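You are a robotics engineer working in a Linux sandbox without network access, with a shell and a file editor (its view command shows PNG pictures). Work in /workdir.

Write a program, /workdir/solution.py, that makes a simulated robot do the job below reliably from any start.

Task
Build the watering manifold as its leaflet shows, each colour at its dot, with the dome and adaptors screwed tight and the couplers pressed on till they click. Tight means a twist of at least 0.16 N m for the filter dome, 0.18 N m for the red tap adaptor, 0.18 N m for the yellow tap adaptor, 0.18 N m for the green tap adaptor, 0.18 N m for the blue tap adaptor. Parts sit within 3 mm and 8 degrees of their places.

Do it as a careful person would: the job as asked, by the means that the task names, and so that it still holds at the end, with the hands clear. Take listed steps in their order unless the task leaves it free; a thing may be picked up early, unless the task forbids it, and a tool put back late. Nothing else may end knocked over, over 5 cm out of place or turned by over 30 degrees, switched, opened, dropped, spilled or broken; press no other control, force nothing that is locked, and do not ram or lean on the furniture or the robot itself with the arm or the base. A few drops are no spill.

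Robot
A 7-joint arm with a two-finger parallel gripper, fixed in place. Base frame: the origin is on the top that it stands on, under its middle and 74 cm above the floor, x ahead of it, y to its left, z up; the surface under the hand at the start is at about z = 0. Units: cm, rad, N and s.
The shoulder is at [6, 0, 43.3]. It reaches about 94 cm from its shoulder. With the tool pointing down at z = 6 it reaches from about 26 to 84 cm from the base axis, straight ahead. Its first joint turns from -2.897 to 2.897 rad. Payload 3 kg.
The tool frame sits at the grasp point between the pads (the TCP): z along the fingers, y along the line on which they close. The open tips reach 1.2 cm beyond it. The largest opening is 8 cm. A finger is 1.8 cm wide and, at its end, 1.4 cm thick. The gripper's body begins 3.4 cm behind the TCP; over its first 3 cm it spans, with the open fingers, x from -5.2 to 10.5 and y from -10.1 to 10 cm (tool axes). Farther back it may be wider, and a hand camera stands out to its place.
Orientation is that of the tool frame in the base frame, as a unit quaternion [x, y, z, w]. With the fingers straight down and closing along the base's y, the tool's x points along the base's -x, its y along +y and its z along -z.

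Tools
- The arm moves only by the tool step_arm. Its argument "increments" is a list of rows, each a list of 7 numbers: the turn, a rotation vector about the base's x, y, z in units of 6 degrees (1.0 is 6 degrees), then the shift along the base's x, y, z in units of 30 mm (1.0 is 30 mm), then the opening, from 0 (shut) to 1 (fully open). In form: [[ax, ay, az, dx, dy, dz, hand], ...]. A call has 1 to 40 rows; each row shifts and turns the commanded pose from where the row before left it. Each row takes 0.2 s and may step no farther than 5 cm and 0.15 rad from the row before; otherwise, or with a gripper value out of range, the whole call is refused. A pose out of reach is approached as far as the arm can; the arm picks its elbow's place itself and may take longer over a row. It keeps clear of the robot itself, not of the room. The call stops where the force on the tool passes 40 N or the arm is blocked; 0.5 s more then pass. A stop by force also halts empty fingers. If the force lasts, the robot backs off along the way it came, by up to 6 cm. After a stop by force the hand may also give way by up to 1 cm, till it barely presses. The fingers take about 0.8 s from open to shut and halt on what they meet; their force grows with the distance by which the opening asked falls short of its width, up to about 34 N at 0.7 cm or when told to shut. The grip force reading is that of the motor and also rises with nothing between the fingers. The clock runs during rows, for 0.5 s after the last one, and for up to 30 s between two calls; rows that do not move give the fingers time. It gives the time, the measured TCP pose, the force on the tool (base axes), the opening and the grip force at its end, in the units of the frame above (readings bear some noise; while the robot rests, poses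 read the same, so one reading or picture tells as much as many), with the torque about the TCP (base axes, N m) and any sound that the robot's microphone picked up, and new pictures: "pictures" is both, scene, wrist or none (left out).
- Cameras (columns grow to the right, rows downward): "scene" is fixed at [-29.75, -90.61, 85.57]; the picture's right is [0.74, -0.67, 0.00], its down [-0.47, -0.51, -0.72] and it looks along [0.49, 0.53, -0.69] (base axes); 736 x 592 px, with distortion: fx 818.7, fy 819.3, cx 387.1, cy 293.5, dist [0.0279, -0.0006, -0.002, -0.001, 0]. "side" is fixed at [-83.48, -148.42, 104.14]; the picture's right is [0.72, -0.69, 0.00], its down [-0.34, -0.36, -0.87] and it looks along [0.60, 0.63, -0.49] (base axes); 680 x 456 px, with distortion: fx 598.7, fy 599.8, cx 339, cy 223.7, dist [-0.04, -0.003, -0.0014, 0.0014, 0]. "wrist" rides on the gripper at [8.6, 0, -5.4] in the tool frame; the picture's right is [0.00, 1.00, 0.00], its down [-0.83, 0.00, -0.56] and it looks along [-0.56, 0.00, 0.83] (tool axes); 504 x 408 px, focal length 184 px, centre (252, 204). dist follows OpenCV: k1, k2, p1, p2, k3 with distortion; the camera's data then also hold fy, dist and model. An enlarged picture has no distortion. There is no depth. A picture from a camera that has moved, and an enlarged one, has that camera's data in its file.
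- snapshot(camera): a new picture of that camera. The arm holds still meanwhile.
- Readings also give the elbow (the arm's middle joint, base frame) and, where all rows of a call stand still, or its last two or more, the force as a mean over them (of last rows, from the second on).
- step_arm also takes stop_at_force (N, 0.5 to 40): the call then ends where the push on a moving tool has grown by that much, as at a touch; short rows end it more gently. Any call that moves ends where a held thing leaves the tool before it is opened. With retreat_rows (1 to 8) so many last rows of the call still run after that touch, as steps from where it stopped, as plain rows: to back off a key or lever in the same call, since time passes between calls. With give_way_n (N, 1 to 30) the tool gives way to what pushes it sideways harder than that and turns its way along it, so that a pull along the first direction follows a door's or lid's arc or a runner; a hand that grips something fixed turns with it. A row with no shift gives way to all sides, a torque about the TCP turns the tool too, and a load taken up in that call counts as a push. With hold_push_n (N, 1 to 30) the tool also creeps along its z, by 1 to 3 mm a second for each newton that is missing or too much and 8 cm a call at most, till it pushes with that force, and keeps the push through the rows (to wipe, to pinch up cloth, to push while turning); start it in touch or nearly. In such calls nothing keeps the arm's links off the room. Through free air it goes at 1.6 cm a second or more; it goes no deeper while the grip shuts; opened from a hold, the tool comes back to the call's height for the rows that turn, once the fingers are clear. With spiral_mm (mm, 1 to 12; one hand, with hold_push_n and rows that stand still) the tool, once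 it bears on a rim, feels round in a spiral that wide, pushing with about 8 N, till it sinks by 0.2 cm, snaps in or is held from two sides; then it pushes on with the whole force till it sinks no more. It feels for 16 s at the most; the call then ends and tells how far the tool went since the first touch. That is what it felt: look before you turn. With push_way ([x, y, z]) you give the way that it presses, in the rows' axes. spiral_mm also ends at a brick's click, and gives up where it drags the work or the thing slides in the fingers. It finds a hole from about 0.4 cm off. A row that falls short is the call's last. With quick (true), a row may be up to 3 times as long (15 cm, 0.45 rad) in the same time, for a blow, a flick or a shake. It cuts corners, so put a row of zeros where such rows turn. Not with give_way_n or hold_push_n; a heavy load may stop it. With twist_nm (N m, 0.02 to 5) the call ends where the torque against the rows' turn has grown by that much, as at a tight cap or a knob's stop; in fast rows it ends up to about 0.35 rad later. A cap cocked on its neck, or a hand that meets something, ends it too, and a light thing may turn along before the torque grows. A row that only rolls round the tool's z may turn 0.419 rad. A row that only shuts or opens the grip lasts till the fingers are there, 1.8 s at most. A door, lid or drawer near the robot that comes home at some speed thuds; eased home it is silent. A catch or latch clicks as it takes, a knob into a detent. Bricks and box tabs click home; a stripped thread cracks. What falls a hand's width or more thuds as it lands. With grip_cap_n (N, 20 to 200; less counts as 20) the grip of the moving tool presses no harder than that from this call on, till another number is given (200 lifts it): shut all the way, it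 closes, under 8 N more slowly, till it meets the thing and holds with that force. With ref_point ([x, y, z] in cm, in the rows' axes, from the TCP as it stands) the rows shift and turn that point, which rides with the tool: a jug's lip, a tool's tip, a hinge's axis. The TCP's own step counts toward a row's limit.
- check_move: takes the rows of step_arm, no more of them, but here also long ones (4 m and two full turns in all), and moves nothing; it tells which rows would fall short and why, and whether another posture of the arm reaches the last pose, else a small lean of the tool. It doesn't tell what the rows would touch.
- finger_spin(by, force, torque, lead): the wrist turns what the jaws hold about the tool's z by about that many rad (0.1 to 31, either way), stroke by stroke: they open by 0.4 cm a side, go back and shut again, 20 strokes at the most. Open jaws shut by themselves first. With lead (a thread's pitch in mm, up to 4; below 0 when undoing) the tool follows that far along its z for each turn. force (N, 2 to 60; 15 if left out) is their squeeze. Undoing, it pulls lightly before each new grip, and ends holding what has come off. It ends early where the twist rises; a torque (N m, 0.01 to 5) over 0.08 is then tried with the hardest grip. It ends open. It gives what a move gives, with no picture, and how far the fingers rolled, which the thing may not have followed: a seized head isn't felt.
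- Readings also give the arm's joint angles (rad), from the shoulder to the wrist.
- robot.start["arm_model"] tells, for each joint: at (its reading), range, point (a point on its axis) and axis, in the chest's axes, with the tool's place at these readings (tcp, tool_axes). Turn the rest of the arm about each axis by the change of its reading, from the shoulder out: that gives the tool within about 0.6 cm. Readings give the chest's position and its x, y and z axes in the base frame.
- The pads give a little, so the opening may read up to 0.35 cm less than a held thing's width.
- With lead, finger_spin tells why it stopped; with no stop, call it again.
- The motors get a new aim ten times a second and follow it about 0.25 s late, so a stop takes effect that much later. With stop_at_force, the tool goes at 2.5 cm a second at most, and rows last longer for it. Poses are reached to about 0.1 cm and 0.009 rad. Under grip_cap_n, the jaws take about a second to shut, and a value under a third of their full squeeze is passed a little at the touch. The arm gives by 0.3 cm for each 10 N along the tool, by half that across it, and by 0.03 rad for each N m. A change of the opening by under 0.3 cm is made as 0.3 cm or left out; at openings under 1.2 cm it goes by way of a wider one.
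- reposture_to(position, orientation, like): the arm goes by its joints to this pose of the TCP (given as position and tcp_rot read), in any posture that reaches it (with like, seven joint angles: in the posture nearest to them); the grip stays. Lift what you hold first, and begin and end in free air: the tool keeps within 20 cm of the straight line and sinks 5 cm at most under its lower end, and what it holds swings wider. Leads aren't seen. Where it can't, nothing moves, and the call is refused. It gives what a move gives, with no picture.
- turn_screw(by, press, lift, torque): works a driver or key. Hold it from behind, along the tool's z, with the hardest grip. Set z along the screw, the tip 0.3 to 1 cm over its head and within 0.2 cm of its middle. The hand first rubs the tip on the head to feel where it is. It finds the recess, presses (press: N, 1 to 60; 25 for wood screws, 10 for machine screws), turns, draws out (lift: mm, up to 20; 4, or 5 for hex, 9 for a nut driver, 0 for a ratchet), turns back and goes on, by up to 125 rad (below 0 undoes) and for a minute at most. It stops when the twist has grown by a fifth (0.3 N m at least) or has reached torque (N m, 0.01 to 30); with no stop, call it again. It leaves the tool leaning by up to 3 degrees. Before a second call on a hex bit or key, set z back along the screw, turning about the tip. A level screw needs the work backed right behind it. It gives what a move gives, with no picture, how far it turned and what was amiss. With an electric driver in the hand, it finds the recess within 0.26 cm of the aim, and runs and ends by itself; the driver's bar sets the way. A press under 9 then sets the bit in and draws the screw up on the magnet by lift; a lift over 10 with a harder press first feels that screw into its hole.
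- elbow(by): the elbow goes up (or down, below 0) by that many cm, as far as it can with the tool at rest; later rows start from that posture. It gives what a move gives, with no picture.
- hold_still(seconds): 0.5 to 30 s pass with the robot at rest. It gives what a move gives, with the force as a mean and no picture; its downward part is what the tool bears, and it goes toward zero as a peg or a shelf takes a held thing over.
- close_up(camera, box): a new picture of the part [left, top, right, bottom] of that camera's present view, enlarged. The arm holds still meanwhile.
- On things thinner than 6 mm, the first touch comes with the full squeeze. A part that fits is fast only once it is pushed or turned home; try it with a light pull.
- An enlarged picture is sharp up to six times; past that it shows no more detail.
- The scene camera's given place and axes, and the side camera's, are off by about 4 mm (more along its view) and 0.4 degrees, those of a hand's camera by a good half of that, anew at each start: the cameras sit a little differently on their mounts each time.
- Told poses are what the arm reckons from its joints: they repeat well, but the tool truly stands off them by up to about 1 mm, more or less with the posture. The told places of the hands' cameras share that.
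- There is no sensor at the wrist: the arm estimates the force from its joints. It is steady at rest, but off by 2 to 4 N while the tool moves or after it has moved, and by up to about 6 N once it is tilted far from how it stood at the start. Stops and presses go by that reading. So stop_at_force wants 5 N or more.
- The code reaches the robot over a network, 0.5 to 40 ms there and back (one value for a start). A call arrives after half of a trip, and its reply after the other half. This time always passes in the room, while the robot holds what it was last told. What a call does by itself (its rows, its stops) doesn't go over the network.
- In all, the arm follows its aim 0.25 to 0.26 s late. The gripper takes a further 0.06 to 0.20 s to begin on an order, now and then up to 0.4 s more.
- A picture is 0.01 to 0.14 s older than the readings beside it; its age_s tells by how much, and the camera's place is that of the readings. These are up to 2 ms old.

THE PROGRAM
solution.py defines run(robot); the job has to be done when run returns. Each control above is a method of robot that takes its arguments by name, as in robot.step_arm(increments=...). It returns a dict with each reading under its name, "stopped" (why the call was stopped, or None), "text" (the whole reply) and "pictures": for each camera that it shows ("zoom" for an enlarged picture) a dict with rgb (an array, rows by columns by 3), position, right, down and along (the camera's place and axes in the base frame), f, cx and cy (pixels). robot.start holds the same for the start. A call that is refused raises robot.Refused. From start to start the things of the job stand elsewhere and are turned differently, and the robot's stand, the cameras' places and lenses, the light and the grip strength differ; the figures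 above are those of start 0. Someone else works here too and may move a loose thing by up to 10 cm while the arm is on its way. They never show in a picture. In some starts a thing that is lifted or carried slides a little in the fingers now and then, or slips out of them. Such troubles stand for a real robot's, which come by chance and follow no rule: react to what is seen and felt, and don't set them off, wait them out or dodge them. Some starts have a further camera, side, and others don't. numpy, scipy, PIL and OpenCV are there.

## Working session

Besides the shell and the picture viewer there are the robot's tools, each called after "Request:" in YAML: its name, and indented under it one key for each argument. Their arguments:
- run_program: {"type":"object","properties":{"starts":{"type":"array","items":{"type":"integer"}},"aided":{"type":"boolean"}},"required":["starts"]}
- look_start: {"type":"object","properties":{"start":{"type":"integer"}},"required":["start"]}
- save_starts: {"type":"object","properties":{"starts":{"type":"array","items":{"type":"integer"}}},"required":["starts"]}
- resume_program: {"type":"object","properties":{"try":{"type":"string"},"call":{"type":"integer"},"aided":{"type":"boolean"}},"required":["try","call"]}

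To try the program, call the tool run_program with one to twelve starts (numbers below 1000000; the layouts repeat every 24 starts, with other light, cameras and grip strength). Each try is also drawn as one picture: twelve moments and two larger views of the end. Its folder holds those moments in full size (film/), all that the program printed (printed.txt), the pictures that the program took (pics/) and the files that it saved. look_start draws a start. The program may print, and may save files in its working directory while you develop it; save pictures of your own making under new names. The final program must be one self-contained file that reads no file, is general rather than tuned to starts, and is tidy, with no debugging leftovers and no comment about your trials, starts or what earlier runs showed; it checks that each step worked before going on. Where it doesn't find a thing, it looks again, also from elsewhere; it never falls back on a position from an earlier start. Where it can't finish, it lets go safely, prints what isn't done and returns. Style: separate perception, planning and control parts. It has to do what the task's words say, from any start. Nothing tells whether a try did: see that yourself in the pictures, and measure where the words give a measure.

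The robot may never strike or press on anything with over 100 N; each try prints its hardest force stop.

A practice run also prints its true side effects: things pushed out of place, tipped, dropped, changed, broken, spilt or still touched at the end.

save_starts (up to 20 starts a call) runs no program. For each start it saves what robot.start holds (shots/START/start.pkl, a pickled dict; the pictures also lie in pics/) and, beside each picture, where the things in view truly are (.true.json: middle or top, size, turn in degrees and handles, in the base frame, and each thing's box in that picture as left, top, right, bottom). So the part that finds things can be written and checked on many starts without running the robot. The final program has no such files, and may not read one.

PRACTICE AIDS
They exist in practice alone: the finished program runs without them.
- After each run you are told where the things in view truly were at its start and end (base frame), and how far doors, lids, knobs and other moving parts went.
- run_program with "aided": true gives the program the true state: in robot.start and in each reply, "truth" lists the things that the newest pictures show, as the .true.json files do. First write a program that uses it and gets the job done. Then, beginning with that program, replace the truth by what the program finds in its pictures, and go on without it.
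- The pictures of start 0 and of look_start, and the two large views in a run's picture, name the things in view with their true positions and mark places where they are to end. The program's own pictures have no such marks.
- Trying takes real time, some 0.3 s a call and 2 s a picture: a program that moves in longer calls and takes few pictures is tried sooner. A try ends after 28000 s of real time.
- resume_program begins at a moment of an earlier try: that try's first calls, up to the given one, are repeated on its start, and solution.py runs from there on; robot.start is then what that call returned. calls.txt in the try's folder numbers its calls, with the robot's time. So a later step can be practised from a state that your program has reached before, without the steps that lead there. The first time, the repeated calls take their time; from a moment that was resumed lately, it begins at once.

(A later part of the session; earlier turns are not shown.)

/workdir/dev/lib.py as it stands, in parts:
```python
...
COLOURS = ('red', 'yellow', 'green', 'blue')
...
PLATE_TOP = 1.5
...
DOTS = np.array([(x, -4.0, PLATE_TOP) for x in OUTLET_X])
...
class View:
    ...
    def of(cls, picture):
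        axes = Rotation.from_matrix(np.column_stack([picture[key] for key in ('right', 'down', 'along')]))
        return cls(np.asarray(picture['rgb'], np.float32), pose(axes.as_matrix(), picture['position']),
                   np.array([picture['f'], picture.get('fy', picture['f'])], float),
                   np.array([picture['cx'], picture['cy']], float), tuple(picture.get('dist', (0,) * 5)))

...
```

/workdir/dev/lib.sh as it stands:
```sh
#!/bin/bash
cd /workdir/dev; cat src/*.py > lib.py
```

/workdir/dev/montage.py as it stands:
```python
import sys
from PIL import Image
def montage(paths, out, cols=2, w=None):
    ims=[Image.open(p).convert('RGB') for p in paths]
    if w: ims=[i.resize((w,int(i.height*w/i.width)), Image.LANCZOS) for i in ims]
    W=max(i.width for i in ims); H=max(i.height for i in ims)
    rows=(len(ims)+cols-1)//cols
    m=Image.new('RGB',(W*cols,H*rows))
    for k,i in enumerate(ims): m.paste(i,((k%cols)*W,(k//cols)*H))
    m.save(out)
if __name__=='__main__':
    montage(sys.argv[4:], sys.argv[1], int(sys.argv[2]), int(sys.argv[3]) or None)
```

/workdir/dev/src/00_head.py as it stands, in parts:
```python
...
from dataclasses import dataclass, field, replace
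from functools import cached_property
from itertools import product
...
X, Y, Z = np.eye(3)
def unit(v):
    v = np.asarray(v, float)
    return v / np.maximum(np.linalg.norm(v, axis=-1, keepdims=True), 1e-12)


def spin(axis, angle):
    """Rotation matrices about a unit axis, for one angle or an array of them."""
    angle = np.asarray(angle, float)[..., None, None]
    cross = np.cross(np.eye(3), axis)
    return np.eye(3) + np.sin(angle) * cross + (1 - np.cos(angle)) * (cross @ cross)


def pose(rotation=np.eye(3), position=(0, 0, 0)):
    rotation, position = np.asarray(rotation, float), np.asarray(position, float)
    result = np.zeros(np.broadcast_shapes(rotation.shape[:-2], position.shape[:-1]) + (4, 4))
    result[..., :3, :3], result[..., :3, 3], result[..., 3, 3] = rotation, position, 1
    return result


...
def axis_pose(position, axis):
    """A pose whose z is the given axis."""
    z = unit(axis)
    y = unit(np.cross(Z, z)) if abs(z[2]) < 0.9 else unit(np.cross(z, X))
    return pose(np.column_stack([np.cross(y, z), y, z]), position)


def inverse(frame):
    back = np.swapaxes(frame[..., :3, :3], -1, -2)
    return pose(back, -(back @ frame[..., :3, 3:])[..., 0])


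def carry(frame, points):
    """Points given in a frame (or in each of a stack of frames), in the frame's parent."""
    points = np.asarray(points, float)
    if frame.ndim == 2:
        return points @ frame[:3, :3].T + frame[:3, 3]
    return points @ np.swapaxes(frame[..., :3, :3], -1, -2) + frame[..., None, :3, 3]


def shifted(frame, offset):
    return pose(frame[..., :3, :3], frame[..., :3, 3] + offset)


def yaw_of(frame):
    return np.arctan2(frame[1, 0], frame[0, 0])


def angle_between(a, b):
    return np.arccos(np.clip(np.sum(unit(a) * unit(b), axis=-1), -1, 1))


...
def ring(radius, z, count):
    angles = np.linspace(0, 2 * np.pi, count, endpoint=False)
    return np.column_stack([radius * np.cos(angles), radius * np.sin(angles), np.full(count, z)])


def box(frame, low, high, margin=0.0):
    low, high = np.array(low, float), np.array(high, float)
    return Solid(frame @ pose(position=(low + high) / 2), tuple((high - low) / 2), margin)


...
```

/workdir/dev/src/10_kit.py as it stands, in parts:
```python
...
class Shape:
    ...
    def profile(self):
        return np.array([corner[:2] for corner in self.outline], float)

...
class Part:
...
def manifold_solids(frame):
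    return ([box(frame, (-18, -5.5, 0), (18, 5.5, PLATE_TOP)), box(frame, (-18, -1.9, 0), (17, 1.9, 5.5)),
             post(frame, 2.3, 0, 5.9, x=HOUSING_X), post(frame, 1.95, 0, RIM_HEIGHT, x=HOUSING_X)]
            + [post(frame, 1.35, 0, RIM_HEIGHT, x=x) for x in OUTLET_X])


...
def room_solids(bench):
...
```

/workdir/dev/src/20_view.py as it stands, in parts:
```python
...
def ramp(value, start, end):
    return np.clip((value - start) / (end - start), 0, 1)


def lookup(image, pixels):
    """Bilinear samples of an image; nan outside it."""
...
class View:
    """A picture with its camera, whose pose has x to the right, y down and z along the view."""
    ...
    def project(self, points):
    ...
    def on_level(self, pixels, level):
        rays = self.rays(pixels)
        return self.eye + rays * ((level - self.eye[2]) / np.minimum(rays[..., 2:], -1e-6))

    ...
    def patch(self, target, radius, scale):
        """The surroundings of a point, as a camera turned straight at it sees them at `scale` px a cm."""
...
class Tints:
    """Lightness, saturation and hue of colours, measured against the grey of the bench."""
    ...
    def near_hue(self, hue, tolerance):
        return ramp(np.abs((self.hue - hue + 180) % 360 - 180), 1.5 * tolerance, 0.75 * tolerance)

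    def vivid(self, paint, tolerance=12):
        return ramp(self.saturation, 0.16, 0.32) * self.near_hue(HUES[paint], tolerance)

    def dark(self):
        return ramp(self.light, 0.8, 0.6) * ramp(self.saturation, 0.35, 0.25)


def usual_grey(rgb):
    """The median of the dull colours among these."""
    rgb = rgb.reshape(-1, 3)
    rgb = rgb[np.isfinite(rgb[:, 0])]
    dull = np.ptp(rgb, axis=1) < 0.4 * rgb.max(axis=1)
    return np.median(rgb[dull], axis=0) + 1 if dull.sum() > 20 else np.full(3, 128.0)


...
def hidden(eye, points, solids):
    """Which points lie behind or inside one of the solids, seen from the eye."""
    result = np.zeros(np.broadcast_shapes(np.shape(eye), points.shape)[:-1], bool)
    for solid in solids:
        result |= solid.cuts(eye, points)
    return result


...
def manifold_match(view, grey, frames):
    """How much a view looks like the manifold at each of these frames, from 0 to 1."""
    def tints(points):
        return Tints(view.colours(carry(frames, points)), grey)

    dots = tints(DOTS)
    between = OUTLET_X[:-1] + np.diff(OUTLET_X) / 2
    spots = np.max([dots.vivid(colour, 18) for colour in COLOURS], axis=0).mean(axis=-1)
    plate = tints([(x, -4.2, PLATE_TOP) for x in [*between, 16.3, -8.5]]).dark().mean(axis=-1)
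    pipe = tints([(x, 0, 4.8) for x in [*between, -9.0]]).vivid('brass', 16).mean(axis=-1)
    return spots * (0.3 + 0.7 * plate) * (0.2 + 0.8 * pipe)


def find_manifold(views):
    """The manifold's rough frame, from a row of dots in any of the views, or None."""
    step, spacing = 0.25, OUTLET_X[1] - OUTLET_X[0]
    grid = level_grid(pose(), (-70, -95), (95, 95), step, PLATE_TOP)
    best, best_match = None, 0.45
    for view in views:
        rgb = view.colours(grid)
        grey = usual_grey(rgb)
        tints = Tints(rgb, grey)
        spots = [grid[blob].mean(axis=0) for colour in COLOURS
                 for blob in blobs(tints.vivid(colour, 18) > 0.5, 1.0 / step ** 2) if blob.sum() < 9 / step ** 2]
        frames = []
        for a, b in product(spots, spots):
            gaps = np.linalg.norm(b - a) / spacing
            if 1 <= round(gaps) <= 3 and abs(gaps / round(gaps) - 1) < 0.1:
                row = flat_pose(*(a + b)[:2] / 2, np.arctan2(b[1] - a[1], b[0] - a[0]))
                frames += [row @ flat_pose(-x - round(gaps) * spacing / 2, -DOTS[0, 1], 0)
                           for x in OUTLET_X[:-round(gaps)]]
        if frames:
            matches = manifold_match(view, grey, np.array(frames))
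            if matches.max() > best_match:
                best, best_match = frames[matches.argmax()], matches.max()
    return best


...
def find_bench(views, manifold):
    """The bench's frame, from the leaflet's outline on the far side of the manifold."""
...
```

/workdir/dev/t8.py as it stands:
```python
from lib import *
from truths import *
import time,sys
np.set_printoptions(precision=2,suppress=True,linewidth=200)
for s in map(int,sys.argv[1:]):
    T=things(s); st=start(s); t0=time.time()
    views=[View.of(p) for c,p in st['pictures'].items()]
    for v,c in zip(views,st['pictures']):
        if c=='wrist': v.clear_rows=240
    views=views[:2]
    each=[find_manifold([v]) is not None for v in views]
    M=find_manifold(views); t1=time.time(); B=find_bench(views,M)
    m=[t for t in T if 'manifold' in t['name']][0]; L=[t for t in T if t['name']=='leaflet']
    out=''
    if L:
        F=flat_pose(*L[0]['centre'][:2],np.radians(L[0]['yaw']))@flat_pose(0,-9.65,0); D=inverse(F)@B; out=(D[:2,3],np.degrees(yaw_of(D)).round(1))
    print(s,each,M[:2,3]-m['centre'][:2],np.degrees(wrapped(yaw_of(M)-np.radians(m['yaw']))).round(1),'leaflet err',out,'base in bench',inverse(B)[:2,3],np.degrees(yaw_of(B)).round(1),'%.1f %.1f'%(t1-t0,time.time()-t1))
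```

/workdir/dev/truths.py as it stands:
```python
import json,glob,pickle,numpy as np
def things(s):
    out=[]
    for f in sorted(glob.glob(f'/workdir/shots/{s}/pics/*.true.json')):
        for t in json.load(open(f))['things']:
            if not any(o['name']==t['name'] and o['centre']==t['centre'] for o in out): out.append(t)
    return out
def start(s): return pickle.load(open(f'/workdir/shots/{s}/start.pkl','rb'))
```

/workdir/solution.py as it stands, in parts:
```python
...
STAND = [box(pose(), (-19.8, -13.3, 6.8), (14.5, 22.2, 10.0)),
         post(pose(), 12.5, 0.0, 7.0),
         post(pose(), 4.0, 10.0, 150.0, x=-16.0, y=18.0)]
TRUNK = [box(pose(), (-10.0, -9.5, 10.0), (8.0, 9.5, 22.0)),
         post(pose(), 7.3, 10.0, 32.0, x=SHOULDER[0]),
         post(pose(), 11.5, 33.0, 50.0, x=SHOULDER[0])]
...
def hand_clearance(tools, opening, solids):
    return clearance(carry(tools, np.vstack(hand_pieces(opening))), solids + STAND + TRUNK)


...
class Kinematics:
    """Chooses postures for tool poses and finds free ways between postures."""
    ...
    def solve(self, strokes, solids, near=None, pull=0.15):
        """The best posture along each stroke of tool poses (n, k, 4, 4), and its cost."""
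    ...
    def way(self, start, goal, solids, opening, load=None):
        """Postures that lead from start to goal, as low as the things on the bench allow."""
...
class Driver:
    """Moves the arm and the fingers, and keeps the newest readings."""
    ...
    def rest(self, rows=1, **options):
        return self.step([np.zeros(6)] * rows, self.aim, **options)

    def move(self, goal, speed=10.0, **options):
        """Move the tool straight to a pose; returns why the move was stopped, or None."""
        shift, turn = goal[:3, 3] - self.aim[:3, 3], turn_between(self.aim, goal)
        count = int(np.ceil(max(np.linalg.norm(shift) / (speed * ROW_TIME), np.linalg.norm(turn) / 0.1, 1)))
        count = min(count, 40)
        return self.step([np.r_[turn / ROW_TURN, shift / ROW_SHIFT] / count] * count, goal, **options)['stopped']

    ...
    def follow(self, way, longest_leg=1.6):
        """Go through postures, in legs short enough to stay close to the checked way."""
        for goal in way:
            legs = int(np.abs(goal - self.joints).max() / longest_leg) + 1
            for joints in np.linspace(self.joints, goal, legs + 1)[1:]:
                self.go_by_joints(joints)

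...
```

View /workdir/dev/m1.png

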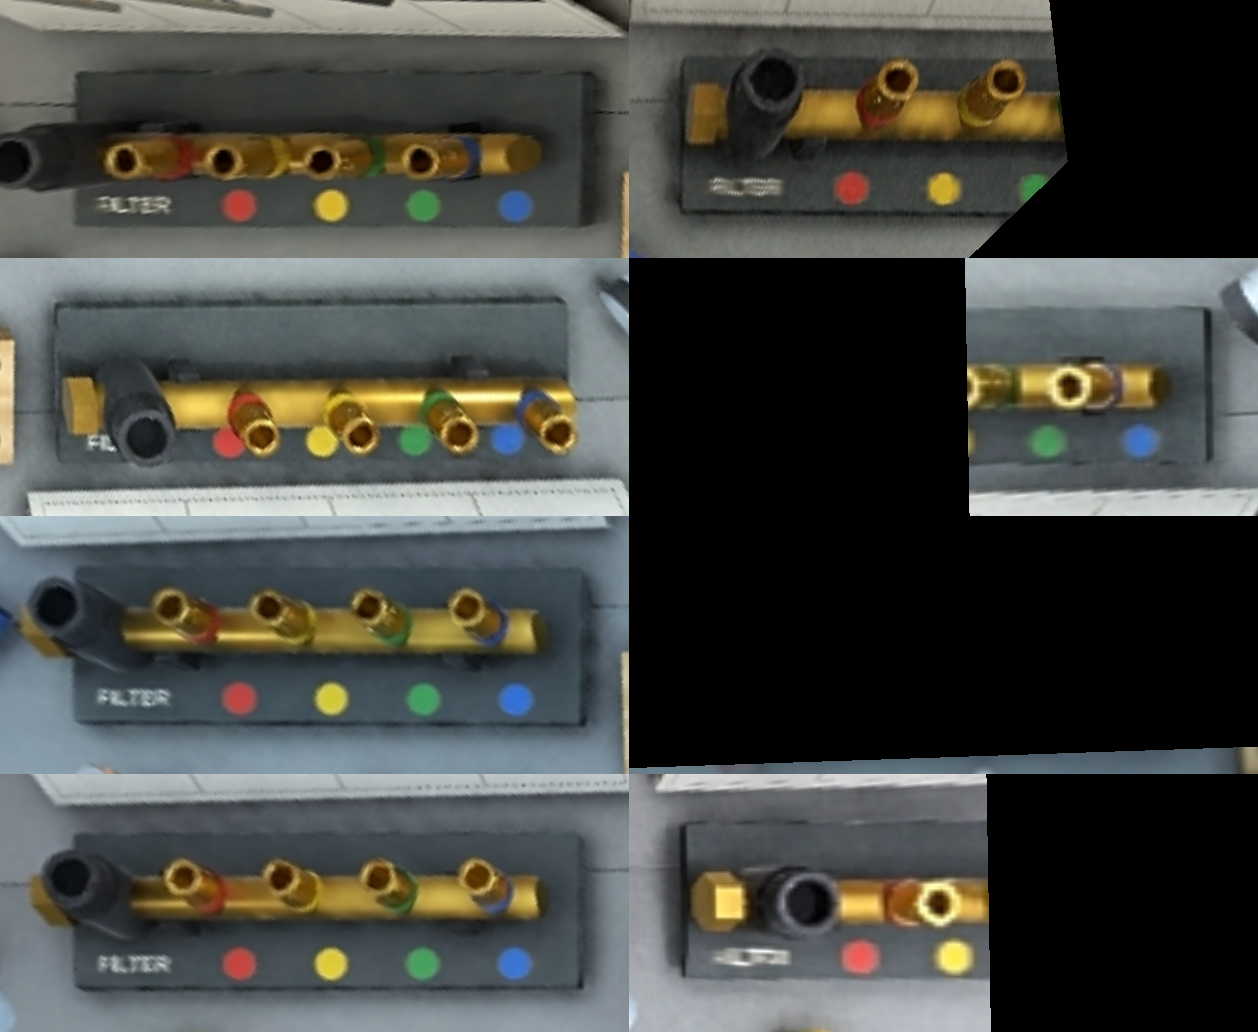

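```bash
cd /workdir/dev; python3 - <<'E'
s=open('src/20_view.py').read()
a=s.index("    dots = tints(DOTS)"); b=s.index("def find_manifold")
s=s[:a]+'''    dots = tints(DOTS)
    spots = np.max([dots.vivid(colour, 18) for colour in COLOURS], axis=0).mean(axis=-1)
    pipe = tints([(x, 0, 4.5) for x in np.arange(-10.0, 16.0)]).vivid('brass', 16).mean(axis=-1)
    plate = tints([(x, y, PLATE_TOP) for x in np.linspace(-16.5, 16.5, 16) for y in (-4.2, 4.2)])
    around = tints([(x, y, 0) for x in np.linspace(-20, 20, 7) for y in (-8, 8)]).light
    dark = ramp(plate.light / np.median(around, axis=-1, keepdims=True), 0.85, 0.7) * (plate.saturation < 0.3)
    return spots ** 2 * pipe * dark.mean(axis=-1)


'''+s[b:]
s=s.replace("best, best_match = None, 0.45","best, best_match = None, 0.12")
s=s.replace('''

    def dark(self):
        return ramp(self.light, 0.8, 0.6) * ramp(self.saturation, 0.35, 0.25)''','')
open('src/20_view.py','w').write(s)
E
./lib.sh; sed -i 's/each=.*/each=[(lambda M: None if M is None else manifold_match(v,usual_grey(v.rgb),M[None])[0].round(2).item())(find_manifold([v])) for v in views]/' t8.py;  python3 t8.py $(seq 0 13)
```

```text
0 [0.47999998927116394, 0.7900000214576721] [-0.07 -0.15] -0.1 leaflet err (array([-0.16, -0.04]), np.float64(-0.1)) base in bench [-34.54 -48.28] -90.1 1.0 0.4
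1 [0.7200000286102295, 0.8199999928474426] [-0.23  0.38] -0.7 leaflet err (array([0.21, 0.61]), np.float64(-0.0)) base in bench [-34.99 -48.87] -0.0 0.8 0.4
2 [0.7699999809265137, None] [ 0.23 -0.63] -0.3 leaflet err  base in bench [-34.74 -49.81] -90.3 0.8 0.4
3 [0.5799999833106995, 0.7799999713897705] [ 0.32 -0.05] -0.6 leaflet err (array([-0.39,  0.39]), np.float64(-0.8)) base in bench [  7.29 -47.54] -90.8 0.9 0.4
4 [0.7099999785423279, 0.5600000023841858] [-0.18 -0.34] -0.0 leaflet err  base in bench [ 21.62 -48.31] -135.3 0.9 0.4
5 [0.6899999976158142, 0.5600000023841858] [ 1.21 -1.31] -0.2 leaflet err  base in bench [ 33.63 -48.6 ] -88.5 0.8 0.4
6 [0.6600000262260437, 0.23000000417232513] [-1.41  0.53] 0.0 leaflet err  base in bench [ 16.09 -48.31] -135.4 0.8 0.4
7 [0.4099999964237213, 0.6800000071525574] [-0.12 -0.24] -0.8 leaflet err (array([-0.84,  1.84]), np.float64(-0.8)) base in bench [-33.9  -49.44] -89.8 0.8 0.4
8 [0.800000011920929, None] [ 0.61 -0.25] 0.2 leaflet err (array([0.04, 0.48]), np.float64(-0.5)) base in bench [-34.37 -49.06] -0.5 0.7 0.4
9 [0.4699999988079071, 0.7200000286102295] [-0.04  0.34] -0.4 leaflet err (array([0.9 , 0.12]), np.float64(-0.2)) base in bench [-35.5  -48.52] -90.2 0.9 0.4
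10 [0.6600000262260437, 0.5299999713897705] [-0.6  -0.97] 0.2 leaflet err  base in bench [ 34.32 -48.68] -135.2 0.8 0.4
11 [0.7099999785423279, 0.6299999952316284] [-0.48  1.34] 0.1 leaflet err (array([-0.76, -0.27]), np.float64(-0.4)) base in bench [ 16.33 -47.85] -90.4 0.9 0.4
12 [0.6600000262260437, 0.800000011920929] [ 0.03 -0.03] -0.6 leaflet err (array([1.15, 0.53]), np.float64(-1.2)) base in bench [ 38.26 -47.08] 178.8 0.8 0.4
13 [0.6700000166893005, None] [-0.02 -0.21] 0.3 leaflet err (array([-0.02,  0.6 ]), np.float64(0.7)) base in bench [-35.4  -48.41] 0.7 0.8 0.4
```

Request:
save_starts:
  starts: [24,25,26,27,28,29,30,31,32,33,34,35,36,37]

```text
shots/24: start.pkl, pics/000_scene.true.json, pics/000_wrist.true.json, pics/000_side.true.json
shots/25: start.pkl, pics/000_scene.true.json, pics/000_wrist.true.json, pics/000_side.true.json
shots/26: start.pkl, pics/000_scene.true.json, pics/000_wrist.true.json, pics/000_side.true.json
shots/27: start.pkl, pics/000_scene.true.json, pics/000_wrist.true.json, pics/000_side.true.json
shots/28: start.pkl, pics/000_scene.true.json, pics/000_wrist.true.json, pics/000_side.true.json
shots/29: start.pkl, pics/000_scene.true.json, pics/000_wrist.true.json, pics/000_side.true.json
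shots/30: start.pkl, pics/000_scene.true.json, pics/000_wrist.true.json, pics/000_side.true.json
shots/31: start.pkl, pics/000_scene.true.json, pics/000_wrist.true.json, pics/000_side.true.json
shots/32: start.pkl, pics/000_scene.true.json, pics/000_wrist.true.json, pics/000_side.true.json
shots/33: start.pkl, pics/000_scene.true.json, pics/000_wrist.true.json, pics/000_side.true.json
shots/34: start.pkl, pics/000_scene.true.json, pics/000_wrist.true.json, pics/000_side.true.json
shots/35: start.pkl, pics/000_scene.true.json, pics/000_wrist.true.json, pics/000_side.true.json
shots/36: start.pkl, pics/000_scene.true.json, pics/000_wrist.true.json, pics/000_side.true.json
shots/37: start.pkl, pics/000_scene.true.json, pics/000_wrist.true.json, pics/000_side.true.json
```

```bash
cd /workdir/dev; python3 t8.py $(seq 24 37)
```

```text
24 [0.46000000834465027, None] [0.41 0.78] -0.6 leaflet err  base in bench [-33.53 -49.45] -90.3 1.0 0.4
25 [0.5299999713897705, 0.6399999856948853] [-0.09  0.25] -0.5 leaflet err (array([0.03, 0.94]), np.float64(0.2)) base in bench [-35.02 -49.06] 0.2 0.9 0.5
26 [0.7099999785423279, 0.8299999833106995] [ 0.22 -0.2 ] 0.1 leaflet err (array([0.28, 0.47]), np.float64(-0.2)) base in bench [-34.9  -48.84] -90.2 0.9 0.4
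27 [0.6499999761581421, 0.8600000143051147] [ 0.12 -0.14] -0.3 leaflet err (array([0.08, 0.18]), np.float64(0.2)) base in bench [  5.91 -47.46] -89.8 0.9 0.4
28 [0.6899999976158142, 0.25999999046325684] [-0.81 -0.46] 0.6 leaflet err (array([0.29, 0.38]), np.float64(0.0)) base in bench [ 21.52 -48.66] -135.0 0.8 0.4
29 [0.7799999713897705, 0.6600000262260437] [-0.23  0.78] -0.1 leaflet err  base in bench [ 36.83 -47.14] -91.3 0.9 0.4
30 [0.6299999952316284, 0.7799999713897705] [-0.19  0.35] -0.5 leaflet err (array([0.22, 0.45]), np.float64(0.5)) base in bench [ 14.56 -48.84] -134.5 0.9 0.4
31 [0.44999998807907104, 0.6800000071525574] [ 0.16 -0.15] 0.3 leaflet err (array([-0.86,  0.92]), np.float64(-0.1)) base in bench [-34.45 -48.12] -89.1 1.0 0.4
32 [0.6899999976158142, None] [ 0.93 -0.43] 0.0 leaflet err (array([0.39, 0.31]), np.float64(-1.5)) base in bench [-33.86 -49.49] -1.5 0.8 0.4Traceback (most recent call last):
  File "/workdir/dev/t8.py", line 12, in <module>
    M=find_manifold(views); t1=time.time(); B=find_bench(views,M)
                                              ~~~~~~~~~~^^^^^^^^^
  File "/workdir/dev/lib.py", line 493, in find_bench
    if manifold[:3, 1] @ manifold[:3, 3] < 0:
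       ~~~~~~~~^^^^^^^
TypeError: 'NoneType' object is not subscriptable
```

```bash
cd /workdir/dev; python3 t8.py 34 35 36 37; python3 montage.py m1.png 2 700 ../shots/33/pics/000_scene.png ../shots/33/pics/000_wrist.png
```

```text
34 [0.7099999785423279, 0.17000000178813934] [ 0.02 -0.79] 0.4 leaflet err  base in bench [ 34.25 -48.69] -135.0 0.9 0.4
35 [0.7300000190734863, 0.20000000298023224] [ 0.03 -0.07] -0.5 leaflet err  base in bench [ 15.58 -48.96] -89.9 0.8 0.4
36 [0.7099999785423279, 0.7900000214576721] [ 0.16 -0.49] -0.7 leaflet err (array([0.1, 1.6]), np.float64(-0.5)) base in bench [ 38.69 -48.64] 179.5 0.9 0.4
37 [0.7200000286102295, None] [ 1.48 -0.54] 0.3 leaflet err  base in bench [-35.03 -49.36] 0.1 0.8 0.4
```

View /workdir/dev/m1.png

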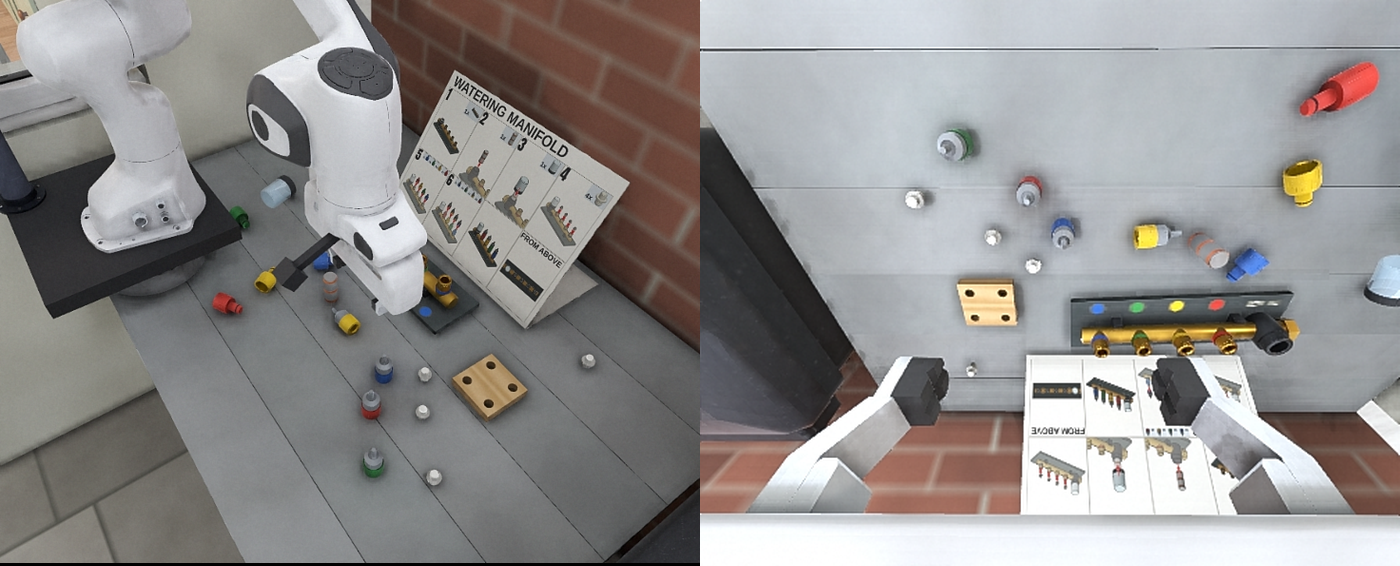

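```bash
cd /workdir/dev; cat > src/22_parts.py <<'E'
# ======================================================================================
# Perception: the parts
# ======================================================================================

@cache
def material(shape):
    """A raster over (height, radius), 50 cells a cm, of what lies well inside a shape."""
    mirrored = np.vstack([shape.profile, shape.profile[::-1] * (-1, 1)])
    raster = np.zeros((int(shape.length * 50) + 51, 400), np.uint8)
    cv2.fillPoly(raster, [np.round(mirrored * 50 + (200, 25)).astype(np.int32)], 1)
    return cv2.erode(raster, np.ones((5, 5), np.uint8))[:, 200:] > 0


class Sketch:
    """What an eye sees of a shape at a pose: points along its edges and spread over its faces."""

    AROUND = 36

    def __init__(self, shape, frame, eye, occluders=()):
        self.shape, self.frame, self.occluders = shape, frame, occluders
        self.eye = carry(inverse(frame), eye)
        self.bearing = np.arctan2(self.eye[1], self.eye[0])
        self.runs = np.diff(shape.profile, axis=0)
        self.normals = unit(self.runs[:, ::-1] * (1, -1))
        self.angles = self.bearing + (np.arange(self.AROUND) + 0.5) * 2 * np.pi / self.AROUND

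    @staticmethod
    def turned(spots, angles):
        return np.stack(np.broadcast_arrays(spots[..., 0] * np.cos(angles), spots[..., 0] * np.sin(angles),
                                            spots[..., 1]), axis=-1)

    def facing(self, points, faces):
        return np.sum(self.turned(self.normals[faces, None], self.angles) * unit(self.eye - points), axis=-1)

    def in_sight(self, points):
        raster = material(self.shape)
        steps = np.linspace(0.04, 1, 26)[:, None] * np.hypot(self.shape.length, 2 * self.shape.radius)
        along = points[:, None] + steps * unit(self.eye - points)[:, None]
        rows = np.clip(along[..., 2] * 50 + 25.5, 0, len(raster) - 1).astype(int)
        columns = np.minimum(np.hypot(along[..., 0], along[..., 1]) * 50 + 0.5, raster.shape[1] - 1).astype(int)
        return ~raster[rows, columns].any(axis=1) & ~hidden(carry(self.frame, self.eye), carry(self.frame, points),
                                                            self.occluders)

    def edges(self):
        """Points, directions and weighted lengths of the visible edges, in the part's frame."""
        corners = np.arange(1, len(self.runs))
        points = self.turned(self.shape.profile[corners, None], self.angles)
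        below, above = self.facing(points, corners - 1) > 0, self.facing(points, corners) > 0
        paints = np.array([corner[2] for corner in self.shape.outline])
        bend = 1 - np.sum(self.normals[corners - 1] * self.normals[corners], axis=1)
        plain = np.where(paints[corners - 1] != paints[corners], 1.0, 0.45 * np.minimum(bend, 1))
        weights = np.where(below ^ above, 1.0, (below & above) * plain[:, None])
        weights = weights * self.shape.profile[corners, :1] * 2 * np.pi / self.AROUND
        directions = np.broadcast_to(self.turned(X[:2], self.angles + np.pi / 2), points.shape)
        pieces = [(points[weights > 0], directions[weights > 0], weights[weights > 0]), *self.flanks()]
        points, directions, weights = map(np.concatenate, zip(*pieces))
        seen = self.in_sight(points)
        slant = np.linalg.norm(np.cross(directions, unit(self.eye - points)), axis=-1)
        return points[seen], directions[seen], (weights * slant)[seen]

    def flanks(self):
        """The lines along which the round faces turn away from the eye."""
        for start, run, normal in zip(self.shape.profile, self.runs, self.normals):
            grazing = (start @ normal - normal[1] * self.eye[2]) / (normal[0] * np.hypot(*self.eye[:2]) + 1e-9)
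            if normal[0] > 0.1 and abs(grazing) < 1:
                spots, share = self.along_face(start, run, 0.25)
                for angle in self.bearing + np.arccos(grazing) * np.array([-1, 1]):
                    yield (self.turned(spots, angle), np.tile(unit(self.turned(run, angle)), (len(spots), 1)),
                           np.full(len(spots), share))

    @staticmethod
    def along_face(start, run, spacing):
        count = int(np.linalg.norm(run) / spacing) + 1
        return start + (np.arange(count)[:, None] + 0.5) / count * run, np.linalg.norm(run) / count

    def faces(self):
        """Points, paints and apparent areas on the visible faces, in the part's frame."""
        bands = [(face, spot, share) for face in range(len(self.runs))
                 for spots, share in [self.along_face(self.shape.profile[face], self.runs[face], 0.6)] for spot in spots]
        faces, spots, shares = map(np.array, zip(*bands))
        points = self.turned(spots[:, None], self.angles)
        areas = self.facing(points, faces) * (spots[:, 0] * shares)[:, None] * 2 * np.pi / self.AROUND
        paints = np.repeat([PAINTS.index(self.shape.outline[face][2]) for face in faces], self.AROUND)
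        points, areas = points.reshape(-1, 3), areas.ravel()
        seen = np.flatnonzero(areas > 0)
        seen = seen[self.in_sight(points[seen])]
        return points[seen], paints[seen], areas[seen]


PAINTS = ('own', 'orange', 'black', 'white', 'light', 'pale', 'grey', 'dim')


def paint_evidence(tints, colour):
    """For each paint, how much each pixel speaks for it rather than for the bench: -1 to 1."""
    vivid = ramp(tints.saturation, 0.2, 0.35)
    bright = ramp(tints.light, 1.0, 1.3) * (1 - vivid)
    pale = bright * ramp(tints.saturation, 0.015, 0.04) * tints.near_hue(-150, 40)
    own = tints.vivid(colour) if colour else 0 * vivid
    return np.array([2 * own - 1,
                     1.5 * tints.vivid('orange', 9) - 0.5,
                     1.5 * ramp(tints.light, 0.7, 0.45) * (1 - vivid) - 0.5,
                     1.3 * bright - 0.3 - 0.7 * vivid,
                     0.5 * bright - vivid,
                     pale + 0.5 * bright - 0.5,
                     -vivid,
                     0 * vivid], np.float32)


class Fitter:
    """Finds the pose of a part in a small piece of a view."""

    BINS = 8
    EDGE_WORTH = 0.6

    def __init__(self, view, target, radius, scale, grey=None, occluders=()):
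        self.patch = view.patch(target, radius, scale)
        self.scale, self.occluders = scale, list(occluders)
        self.grey = self.bench_grey() if grey is None else grey
        self.tints = Tints(self.patch.rgb, self.grey)
        smooth = cv2.GaussianBlur(np.log(self.patch.rgb / self.grey + 0.25), (0, 0), 1.0)
        self.slopes = [np.nan_to_num(cv2.Sobel(smooth, -1, dx, 1 - dx, scale=1 / 8)) for dx in (1, 0)]

    def bench_grey(self):
        size = self.patch.size[0]
        pixels = np.stack(np.meshgrid(*[np.arange(0.5, size, 4)] * 2), axis=-1)
        bare = ~hidden(self.patch.eye, self.patch.on_level(pixels, 0.05), self.occluders)
        return usual_grey(self.patch.rgb[::4, ::4][bare] if bare.mean() > 0.15 else self.patch.rgb)

    def contrast(self, slopes, normals):
        """How plain an edge with these normals is, from 0 to 1."""
        across = np.linalg.norm(slopes[0] * normals[..., :1] + slopes[1] * normals[..., 1:], axis=-1)
        along = np.linalg.norm(slopes[1] * normals[..., :1] - slopes[0] * normals[..., 1:], axis=-1)
        return np.maximum(across - 0.7 * along, 0)

    @cached_property
    def edge_evidence(self):
        angles = np.arange(self.BINS) * np.pi / self.BINS
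        contrast = np.array([self.contrast(self.slopes, np.array([np.cos(a), np.sin(a)], np.float32)) for a in angles])
        return np.array([cv2.dilate(layer / (layer + 0.04), np.ones((2, 2))) for layer in contrast]) - 0.3

    def edge_pixels(self, sketch):
        points, directions, weights = sketch.edges()
        pixels = self.patch.project(carry(sketch.frame, points))
        ahead = unit(self.patch.project(carry(sketch.frame, points + 0.01 * directions)) - pixels)
        return points, pixels, ahead[:, ::-1] * (1, -1), weights

    def agreement(self, shape, frame, evidence, shifts=np.zeros((1, 2), int)):
        """The evidence for a pose under each shift in pixels, and the most that there could be."""
        def gather(layers, which, pixels, weights):
            places = np.clip(np.nan_to_num(pixels).astype(int) + shifts[:, None], 0, self.patch.size[0] - 1)
            return layers[which, places[..., 1], places[..., 0]] @ weights

        sketch = Sketch(shape, frame, self.patch.eye, self.occluders)
        points, paints, areas = sketch.faces()
        _, pixels, normals, weights = self.edge_pixels(sketch)
        bins = np.round(np.arctan2(normals[:, 1], normals[:, 0]) * self.BINS / np.pi).astype(int) % self.BINS
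        total = (gather(evidence, paints, self.patch.project(carry(frame, points)), areas)
                 + self.EDGE_WORTH * gather(self.edge_evidence, bins, pixels, weights))
        most = areas @ np.array([1, 1, 1, 1, 0.5, 1, 0, 0])[paints] + self.EDGE_WORTH * 0.6 * weights.sum()
        return total, most + 0.5

    def refine(self, shape, frame, freedoms, reaches=(0.3, 0.2, 0.12, 0.08)):
        """Draw a pose onto the picture's edges. A freedom is a shift and a turn about the part's middle."""
        freedoms = np.array(freedoms, float)
        for reach in reaches:
            points, pixels, normals, weights = self.edge_pixels(Sketch(shape, frame, self.patch.eye, self.occluders))
            if len(points) < 12:
                break
            gaps, plainness = self.nearest_edges(pixels, normals, reach)
            middle, points = carry(frame, shape.middle), carry(frame, points)
            moved = points + 0.01 * (freedoms[:, None, :3] + np.cross(freedoms[:, None, 3:], points - middle))
            rates = np.sum((self.patch.project(moved) - pixels) * normals, axis=-1).T / (0.01 * self.scale)
            change = np.zeros(len(freedoms))
            for spread in (reach, reach / 2, reach / 3):
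                trust = weights * plainness / (1 + ((gaps - rates @ change) / spread) ** 2) ** 2
                change = np.linalg.solve(rates.T * trust @ rates + 0.004 * np.eye(len(change)), rates.T * trust @ gaps)
            shift, turn = np.split(change @ freedoms, 2)
            frame = pose(Rotation.from_rotvec(turn).as_matrix(), middle + shift) @ shifted(frame, -middle)
        return frame

    def nearest_edges(self, pixels, normals, reach):
        """How far along each normal the likeliest edge lies, in cm, and how plain it is."""
        offsets = np.linspace(-reach, reach, 2 * int(reach * self.scale) + 5)
        places = pixels[:, None] + offsets[:, None] * self.scale * normals[:, None]
        contrast = np.nan_to_num(self.contrast([lookup(slope, places) for slope in self.slopes], normals[:, None]))
        before, middle, after = contrast[:, :-2], contrast[:, 1:-1], contrast[:, 2:]
        worth = (middle >= np.maximum(before, after)) * middle / (middle + 0.04) * np.exp(-(offsets[1:-1] / reach) ** 2)
        best = np.arange(len(pixels)), worth.argmax(axis=1)
        between = (after[best] - before[best]) / (2 * (2 * middle[best] - before[best] - after[best]) + 1e-9)
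        return offsets[1:-1][best[1]] + np.clip(between, -0.5, 0.5) * (offsets[1] - offsets[0]), worth[best]

    def candidates(self, shape, colour, frames, reach, keep):
        """The best of these poses, each with the best shift across the view: (evidence, pose, shift in px)."""
        steps = np.arange(-int(reach * self.scale), int(reach * self.scale) + 1, max(int(0.14 * self.scale), 1))
        shifts = np.array(list(product(steps, steps)))
        evidence, found = paint_evidence(self.tints, colour), []
        for frame in frames:
            total, _ = self.agreement(shape, frame, evidence, shifts)
            found.append((total.max(), frame, shifts[total.argmax()]))
        return sorted(found, key=lambda candidate: -candidate[0])[:keep]

    def judge(self, shape, colour, frame):
        total, most = self.agreement(shape, frame, paint_evidence(self.tints, colour))
        return total[0], Part(shape, colour, frame, total[0] / most)


E
cat > src/24_eyes.py <<'E'
class Eyes:
    """Takes the pictures, and makes up for the error in the hand camera's told pose."""

    FINGER_ROW = 0.61

    def __init__(self, robot, tool):
        self.robot = robot
        self.lens = View.of(robot.start['pictures']['wrist'])
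        self.lens.clear_rows = self.FINGER_ROW * self.lens.size[1]
        self.mount = inverse(tool) @ self.lens.camera
        self.error = pose()

    def expected(self, tool):
        """The hand camera's view from a pose of the tool, without a fresh picture."""
        return replace(self.lens, camera=tool @ self.mount @ self.error)

    def fixed(self):
        return [View.of(self.robot.snapshot(camera=name)['pictures'][name])
                for name in self.robot.start['pictures'] if name != 'wrist']

    def wide(self):
        view = View.of(self.robot.snapshot(camera='wrist')['pictures']['wrist'])
        return replace(view, camera=view.camera @ self.error, clear_rows=self.lens.clear_rows)

    def close(self, tool, target, radius):
        """An enlarged picture of what lies within a radius of the target."""
        lens = self.expected(tool)
        pixels = lens.project(carry(axis_pose(target, target - lens.eye), ring(radius, 0, 12)))
        low, high = np.nanmin(pixels, axis=0), np.nanmax(pixels, axis=0)
        half = np.clip(np.max((high - low) / lens.size), 1 / 6, 1) * lens.size / 2
        middle = np.clip((low + high) / 2, half, lens.size - half)
        reply = self.robot.close_up(camera='wrist', box=np.r_[middle - half, middle + half].tolist())
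        view = View.of(reply['pictures']['zoom'])
        return replace(view, camera=view.camera @ self.error)


E
sed -i 's/from functools import cached_property/from functools import cache, cached_property/' src/00_head.py
cat > c1.py <<'E'
import pickle
np.set_printoptions(precision=2, suppress=True, linewidth=160)
DOWN=np.diag([-1.,1,-1])
def looks(eyes,kin,joints,target,solids,distance,yaws=None,bearing=27,blockers=None):
    tools=[];pen=[]
    for yaw,lean,b,d in product(np.radians(np.arange(0,360,30)) if yaws is None else yaws,(0,-20,20,-40,40),(bearing,5,38),(distance,distance+7)):
        R=spin(Z,yaw)@DOWN@spin(Y,np.radians(lean)); local=eyes.mount[:3,3]+d*np.array([-np.sin(np.radians(b)),0,np.cos(np.radians(b))])
        T=pose(R,target-R@local); ob=np.degrees(angle_between(carry(T,eyes.mount[:3,3])-target,Z))
        tools.append(T); pen.append((lean/30)**2+((ob-25)/15)**2+0.5*(b!=bearing)+0.7*(d!=distance))
    tools=np.array(tools); pen=np.array(pen)
    eye=(tools@eyes.mount)[:,None,:3,3]
    ok=(hand_clearance(tools,8,solids)>3)&~hidden(eye,target+ring(3,0.3,8),blockers).any(axis=1)&(pen<6)
    tools,pen=tools[ok],pen[ok]
    if not len(tools): return None
    q,c=kin.solve(tools[:,None],solids,near=joints,pull=0.4); i=np.argmin(c+pen)
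    return q[i,0] if np.isfinite(c[i]) else None
def run(robot):
    d=Driver(robot); kin=Kinematics(robot.start['arm_model']); eyes=Eyes(robot,d.tool); log=[]
    T={}
    def seen(r):
        for t in r.get('truth',[]):
            if 'centre' in t: T[(t['name'],tuple(np.round(np.array(t['centre'][:2])/3)) if 'flow' in t['name'] else 0)]=t
    seen(robot.start)
    views=[View.of(p) for p in robot.start['pictures'].values()]
    M=find_manifold(views); B=find_bench(views,M)
    solids=room_solids(B)+manifold_solids(M)+[box(B,(-50,-50,0),(50,10,6.5))]; blockers=STAND+TRUNK+[room_solids(B)[1]]
    def go(q):
        w=kin.way(d.joints,q,solids,8)
        if w is None: print('NO WAY'); return False
        d.follow(w); d.rest(); return True
    def save(tag,view,**k): log.append(dict(tag=tag,rgb=view.rgb.astype(np.uint8),camera=view.camera,focal=view.focal,centre=view.centre,tool=d.tool,joints=d.joints,**k))
    def wide(tag,**k):
        r=robot.snapshot(camera='wrist'); seen(r); save(tag,View.of(r['pictures']['wrist']),truth=r['truth'],**k)
    d.move(shifted(d.aim,max(36-d.tool[2,3],0)*Z))
    c=carry(M,DOTS.mean(axis=0))
    for yaw in (-90,-20,-160,90):
        q=looks(eyes,kin,d.joints,c,solids,24,yaws=yaw_of(M)+np.radians(yaw+180+np.array([-15,0,15])),bearing=15,blockers=blockers)
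        if q is None or not go(q): print('no cal',yaw); continue
        wide('cal'); save('calzoom',eyes.close(d.tool,c,12.5))
    for x,y in ((-28,-8),(-28,-30),(0,-30),(28,-30),(28,-8)):
        q=looks(eyes,kin,d.joints,carry(B,[x,y,0]),solids,36,bearing=15,blockers=blockers)
        if q is None or not go(q): print('no survey',x,y); continue
        wide('survey')
    P=[t for t in T.values() if not any(n in t['name'] for n in('leaflet','manifold','block'))]
    print(len(P),'parts')
    while P:
        t=min(P,key=lambda t:np.linalg.norm(np.array(t['centre'])-d.tool[:3,3])); P.remove(t); c=np.array(t['centre'])+np.random.uniform(-.5,.5,3)*(1,1,0); c[2]=1.8
        q=looks(eyes,kin,d.joints,c,solids,20,blockers=blockers)
        if q is None or not go(q): print('no look',t['name'],c); continue
        save('part',eyes.close(d.tool,c,6),name=t['name'],target=c,thing=t)
    wide('last')
    pickle.dump(dict(log=log,M=M,B=B,things=list(T.values())),open('log.pkl','wb'))
E
cat > mk.sh <<'E'
#!/bin/bash
cd /workdir/dev; cat src/[0-5]*.py "$@" > ../solution.py
E
./mk.sh c1.py; ./lib.sh; python3 -c "import lib"
```

```text
(no output)
```

Request:
run_program:
  starts: [0,13]
  aided: true

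```text
start 0: the program ran to its end; ended at 62 s after 77 calls; force stops 0; side effects: none; picture: runs/019_start0/film.png
truly, at the start (base frame, cm): watering manifold middle [39.4, -32.4, 3.8], turned -86.0 degrees; filter screen middle [25.7, -15.6, 3.0], turned 25.0 degrees; flow insert middle [26.9, -32.4, 1.3], turned 58.0 degrees; flow insert middle [21.5, -39.1, 1.3], turned 56.0 degrees; flow insert middle [24.3, -46.5, 1.3], turned 107.0 degrees; flow insert middle [42.0, -67.6, 1.3], turned -173.0 degrees; filter dome middle [47.3, -5.7, 2.4], turned -158.0 degrees; red tap adaptor middle [35.7, -3.8, 1.6], turned 82.0 degrees; red hose coupler middle [19.0, -59.6, 3.0], turned 155.0 degrees; yellow tap adaptor middle [10.1, -31.7, 1.6], turned -35.0 degrees; yellow hose coupler middle [27.5, -39.0, 1.5], turned 120.0 degrees; green tap adaptor middle [17.9, -5.1, 1.6], turned 34.0 degrees; green hose coupler middle [28.8, -74.2, 1.5], turned -102.0 degrees; blue tap adaptor middle [25.5, -23.2, 1.6], turned -151.0 degrees; blue hose coupler middle [16.7, -44.6, 1.5], turned 91.0 degrees; leaflet middle [57.9, -34.8, 13.3], turned -90.0 degrees
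truly, at the end (base frame, cm): watering manifold middle [39.4, -32.4, 3.8], turned -86.0 degrees; filter screen middle [25.7, -15.6, 3.0], turned 25.0 degrees; flow insert middle [26.9, -32.4, 1.3], turned 58.0 degrees; flow insert middle [21.5, -39.1, 1.3], turned 56.0 degrees; flow insert middle [24.3, -46.5, 1.3], turned 107.0 degrees; flow insert middle [42.0, -67.6, 1.3], turned -173.0 degrees; filter dome middle [47.3, -5.7, 2.4], turned -158.0 degrees; red tap adaptor middle [35.7, -3.8, 1.6], turned 82.0 degrees; red hose coupler middle [19.0, -59.6, 3.0], turned 155.0 degrees; yellow tap adaptor middle [10.1, -31.7, 1.6], turned -35.0 degrees; yellow hose coupler middle [27.5, -39.0, 1.5], turned 120.0 degrees; green tap adaptor middle [17.9, -5.1, 1.6], turned 34.0 degrees; green hose coupler middle [28.8, -74.2, 1.5], turned -102.0 degrees; blue tap adaptor middle [25.5, -23.2, 1.6], turned -151.0 degrees; blue hose coupler middle [16.7, -44.6, 1.5], turned 91.0 degrees; leaflet middle [57.9, -34.8, 13.3], turned -90.0 degrees
14 parts

start 13: the program ran to its end; ended at 75 s after 79 calls; force stops 0; side effects: none; picture: runs/019_start13/film.png
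truly, at the start (base frame, cm): watering manifold middle [35.7, 40.5, 3.8], turned 179.0 degrees; filter screen middle [3.2, 29.0, 3.0], turned 93.0 degrees; flow insert middle [59.8, 25.9, 1.3], turned -6.0 degrees; flow insert middle [66.0, 48.2, 1.1], turned 178.0 degrees; flow insert middle [65.5, 27.0, 1.3], turned 26.0 degrees; flow insert middle [71.7, 25.1, 1.3], turned -145.0 degrees; filter dome middle [11.5, 34.5, 2.4], turned -148.0 degrees; red tap adaptor middle [18.3, 10.0, 1.6], turned -163.0 degrees; red hose coupler middle [47.4, 16.6, 1.5], turned -141.0 degrees; yellow tap adaptor middle [22.1, 21.7, 1.6], turned 141.0 degrees; yellow hose coupler middle [30.4, 24.0, 1.5], turned -56.0 degrees; green tap adaptor middle [-5.8, 26.6, 1.6], turned 17.0 degrees; green hose coupler middle [61.8, 13.5, 3.0], turned -113.0 degrees; blue tap adaptor middle [11.3, 25.2, 1.6], turned -74.0 degrees; blue hose coupler middle [37.0, 16.3, 1.5], turned 85.0 degrees; leaflet middle [34.8, 57.9, 13.3], turned 0.0 degrees
truly, at the end (base frame, cm): watering manifold middle [35.7, 40.5, 3.8], turned 179.0 degrees; filter screen middle [3.2, 29.0, 3.0], turned 93.0 degrees; flow insert middle [59.8, 25.9, 1.3], turned -6.0 degrees; flow insert middle [66.0, 48.2, 1.1], turned 178.0 degrees; flow insert middle [65.5, 27.0, 1.3], turned 26.0 degrees; flow insert middle [71.7, 25.1, 1.3], turned -145.0 degrees; filter dome middle [11.5, 34.5, 2.4], turned -148.0 degrees; red tap adaptor middle [18.3, 10.0, 1.6], turned -163.0 degrees; red hose coupler middle [47.4, 16.6, 1.5], turned -141.0 degrees; yellow tap adaptor middle [22.1, 21.7, 1.6], turned 141.0 degrees; yellow hose coupler middle [30.4, 24.0, 1.5], turned -56.0 degrees; green tap adaptor middle [-5.8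, 26.6, 1.6], turned 17.0 degrees; green hose coupler middle [61.8, 13.5, 3.0], turned -113.0 degrees; blue tap adaptor middle [11.3, 25.2, 1.6], turned -74.0 degrees; blue hose coupler middle [37.0, 16.3, 1.5], turned 85.0 degrees; leaflet middle [34.8, 57.9, 13.3], turned 0.0 degrees
14 parts
```

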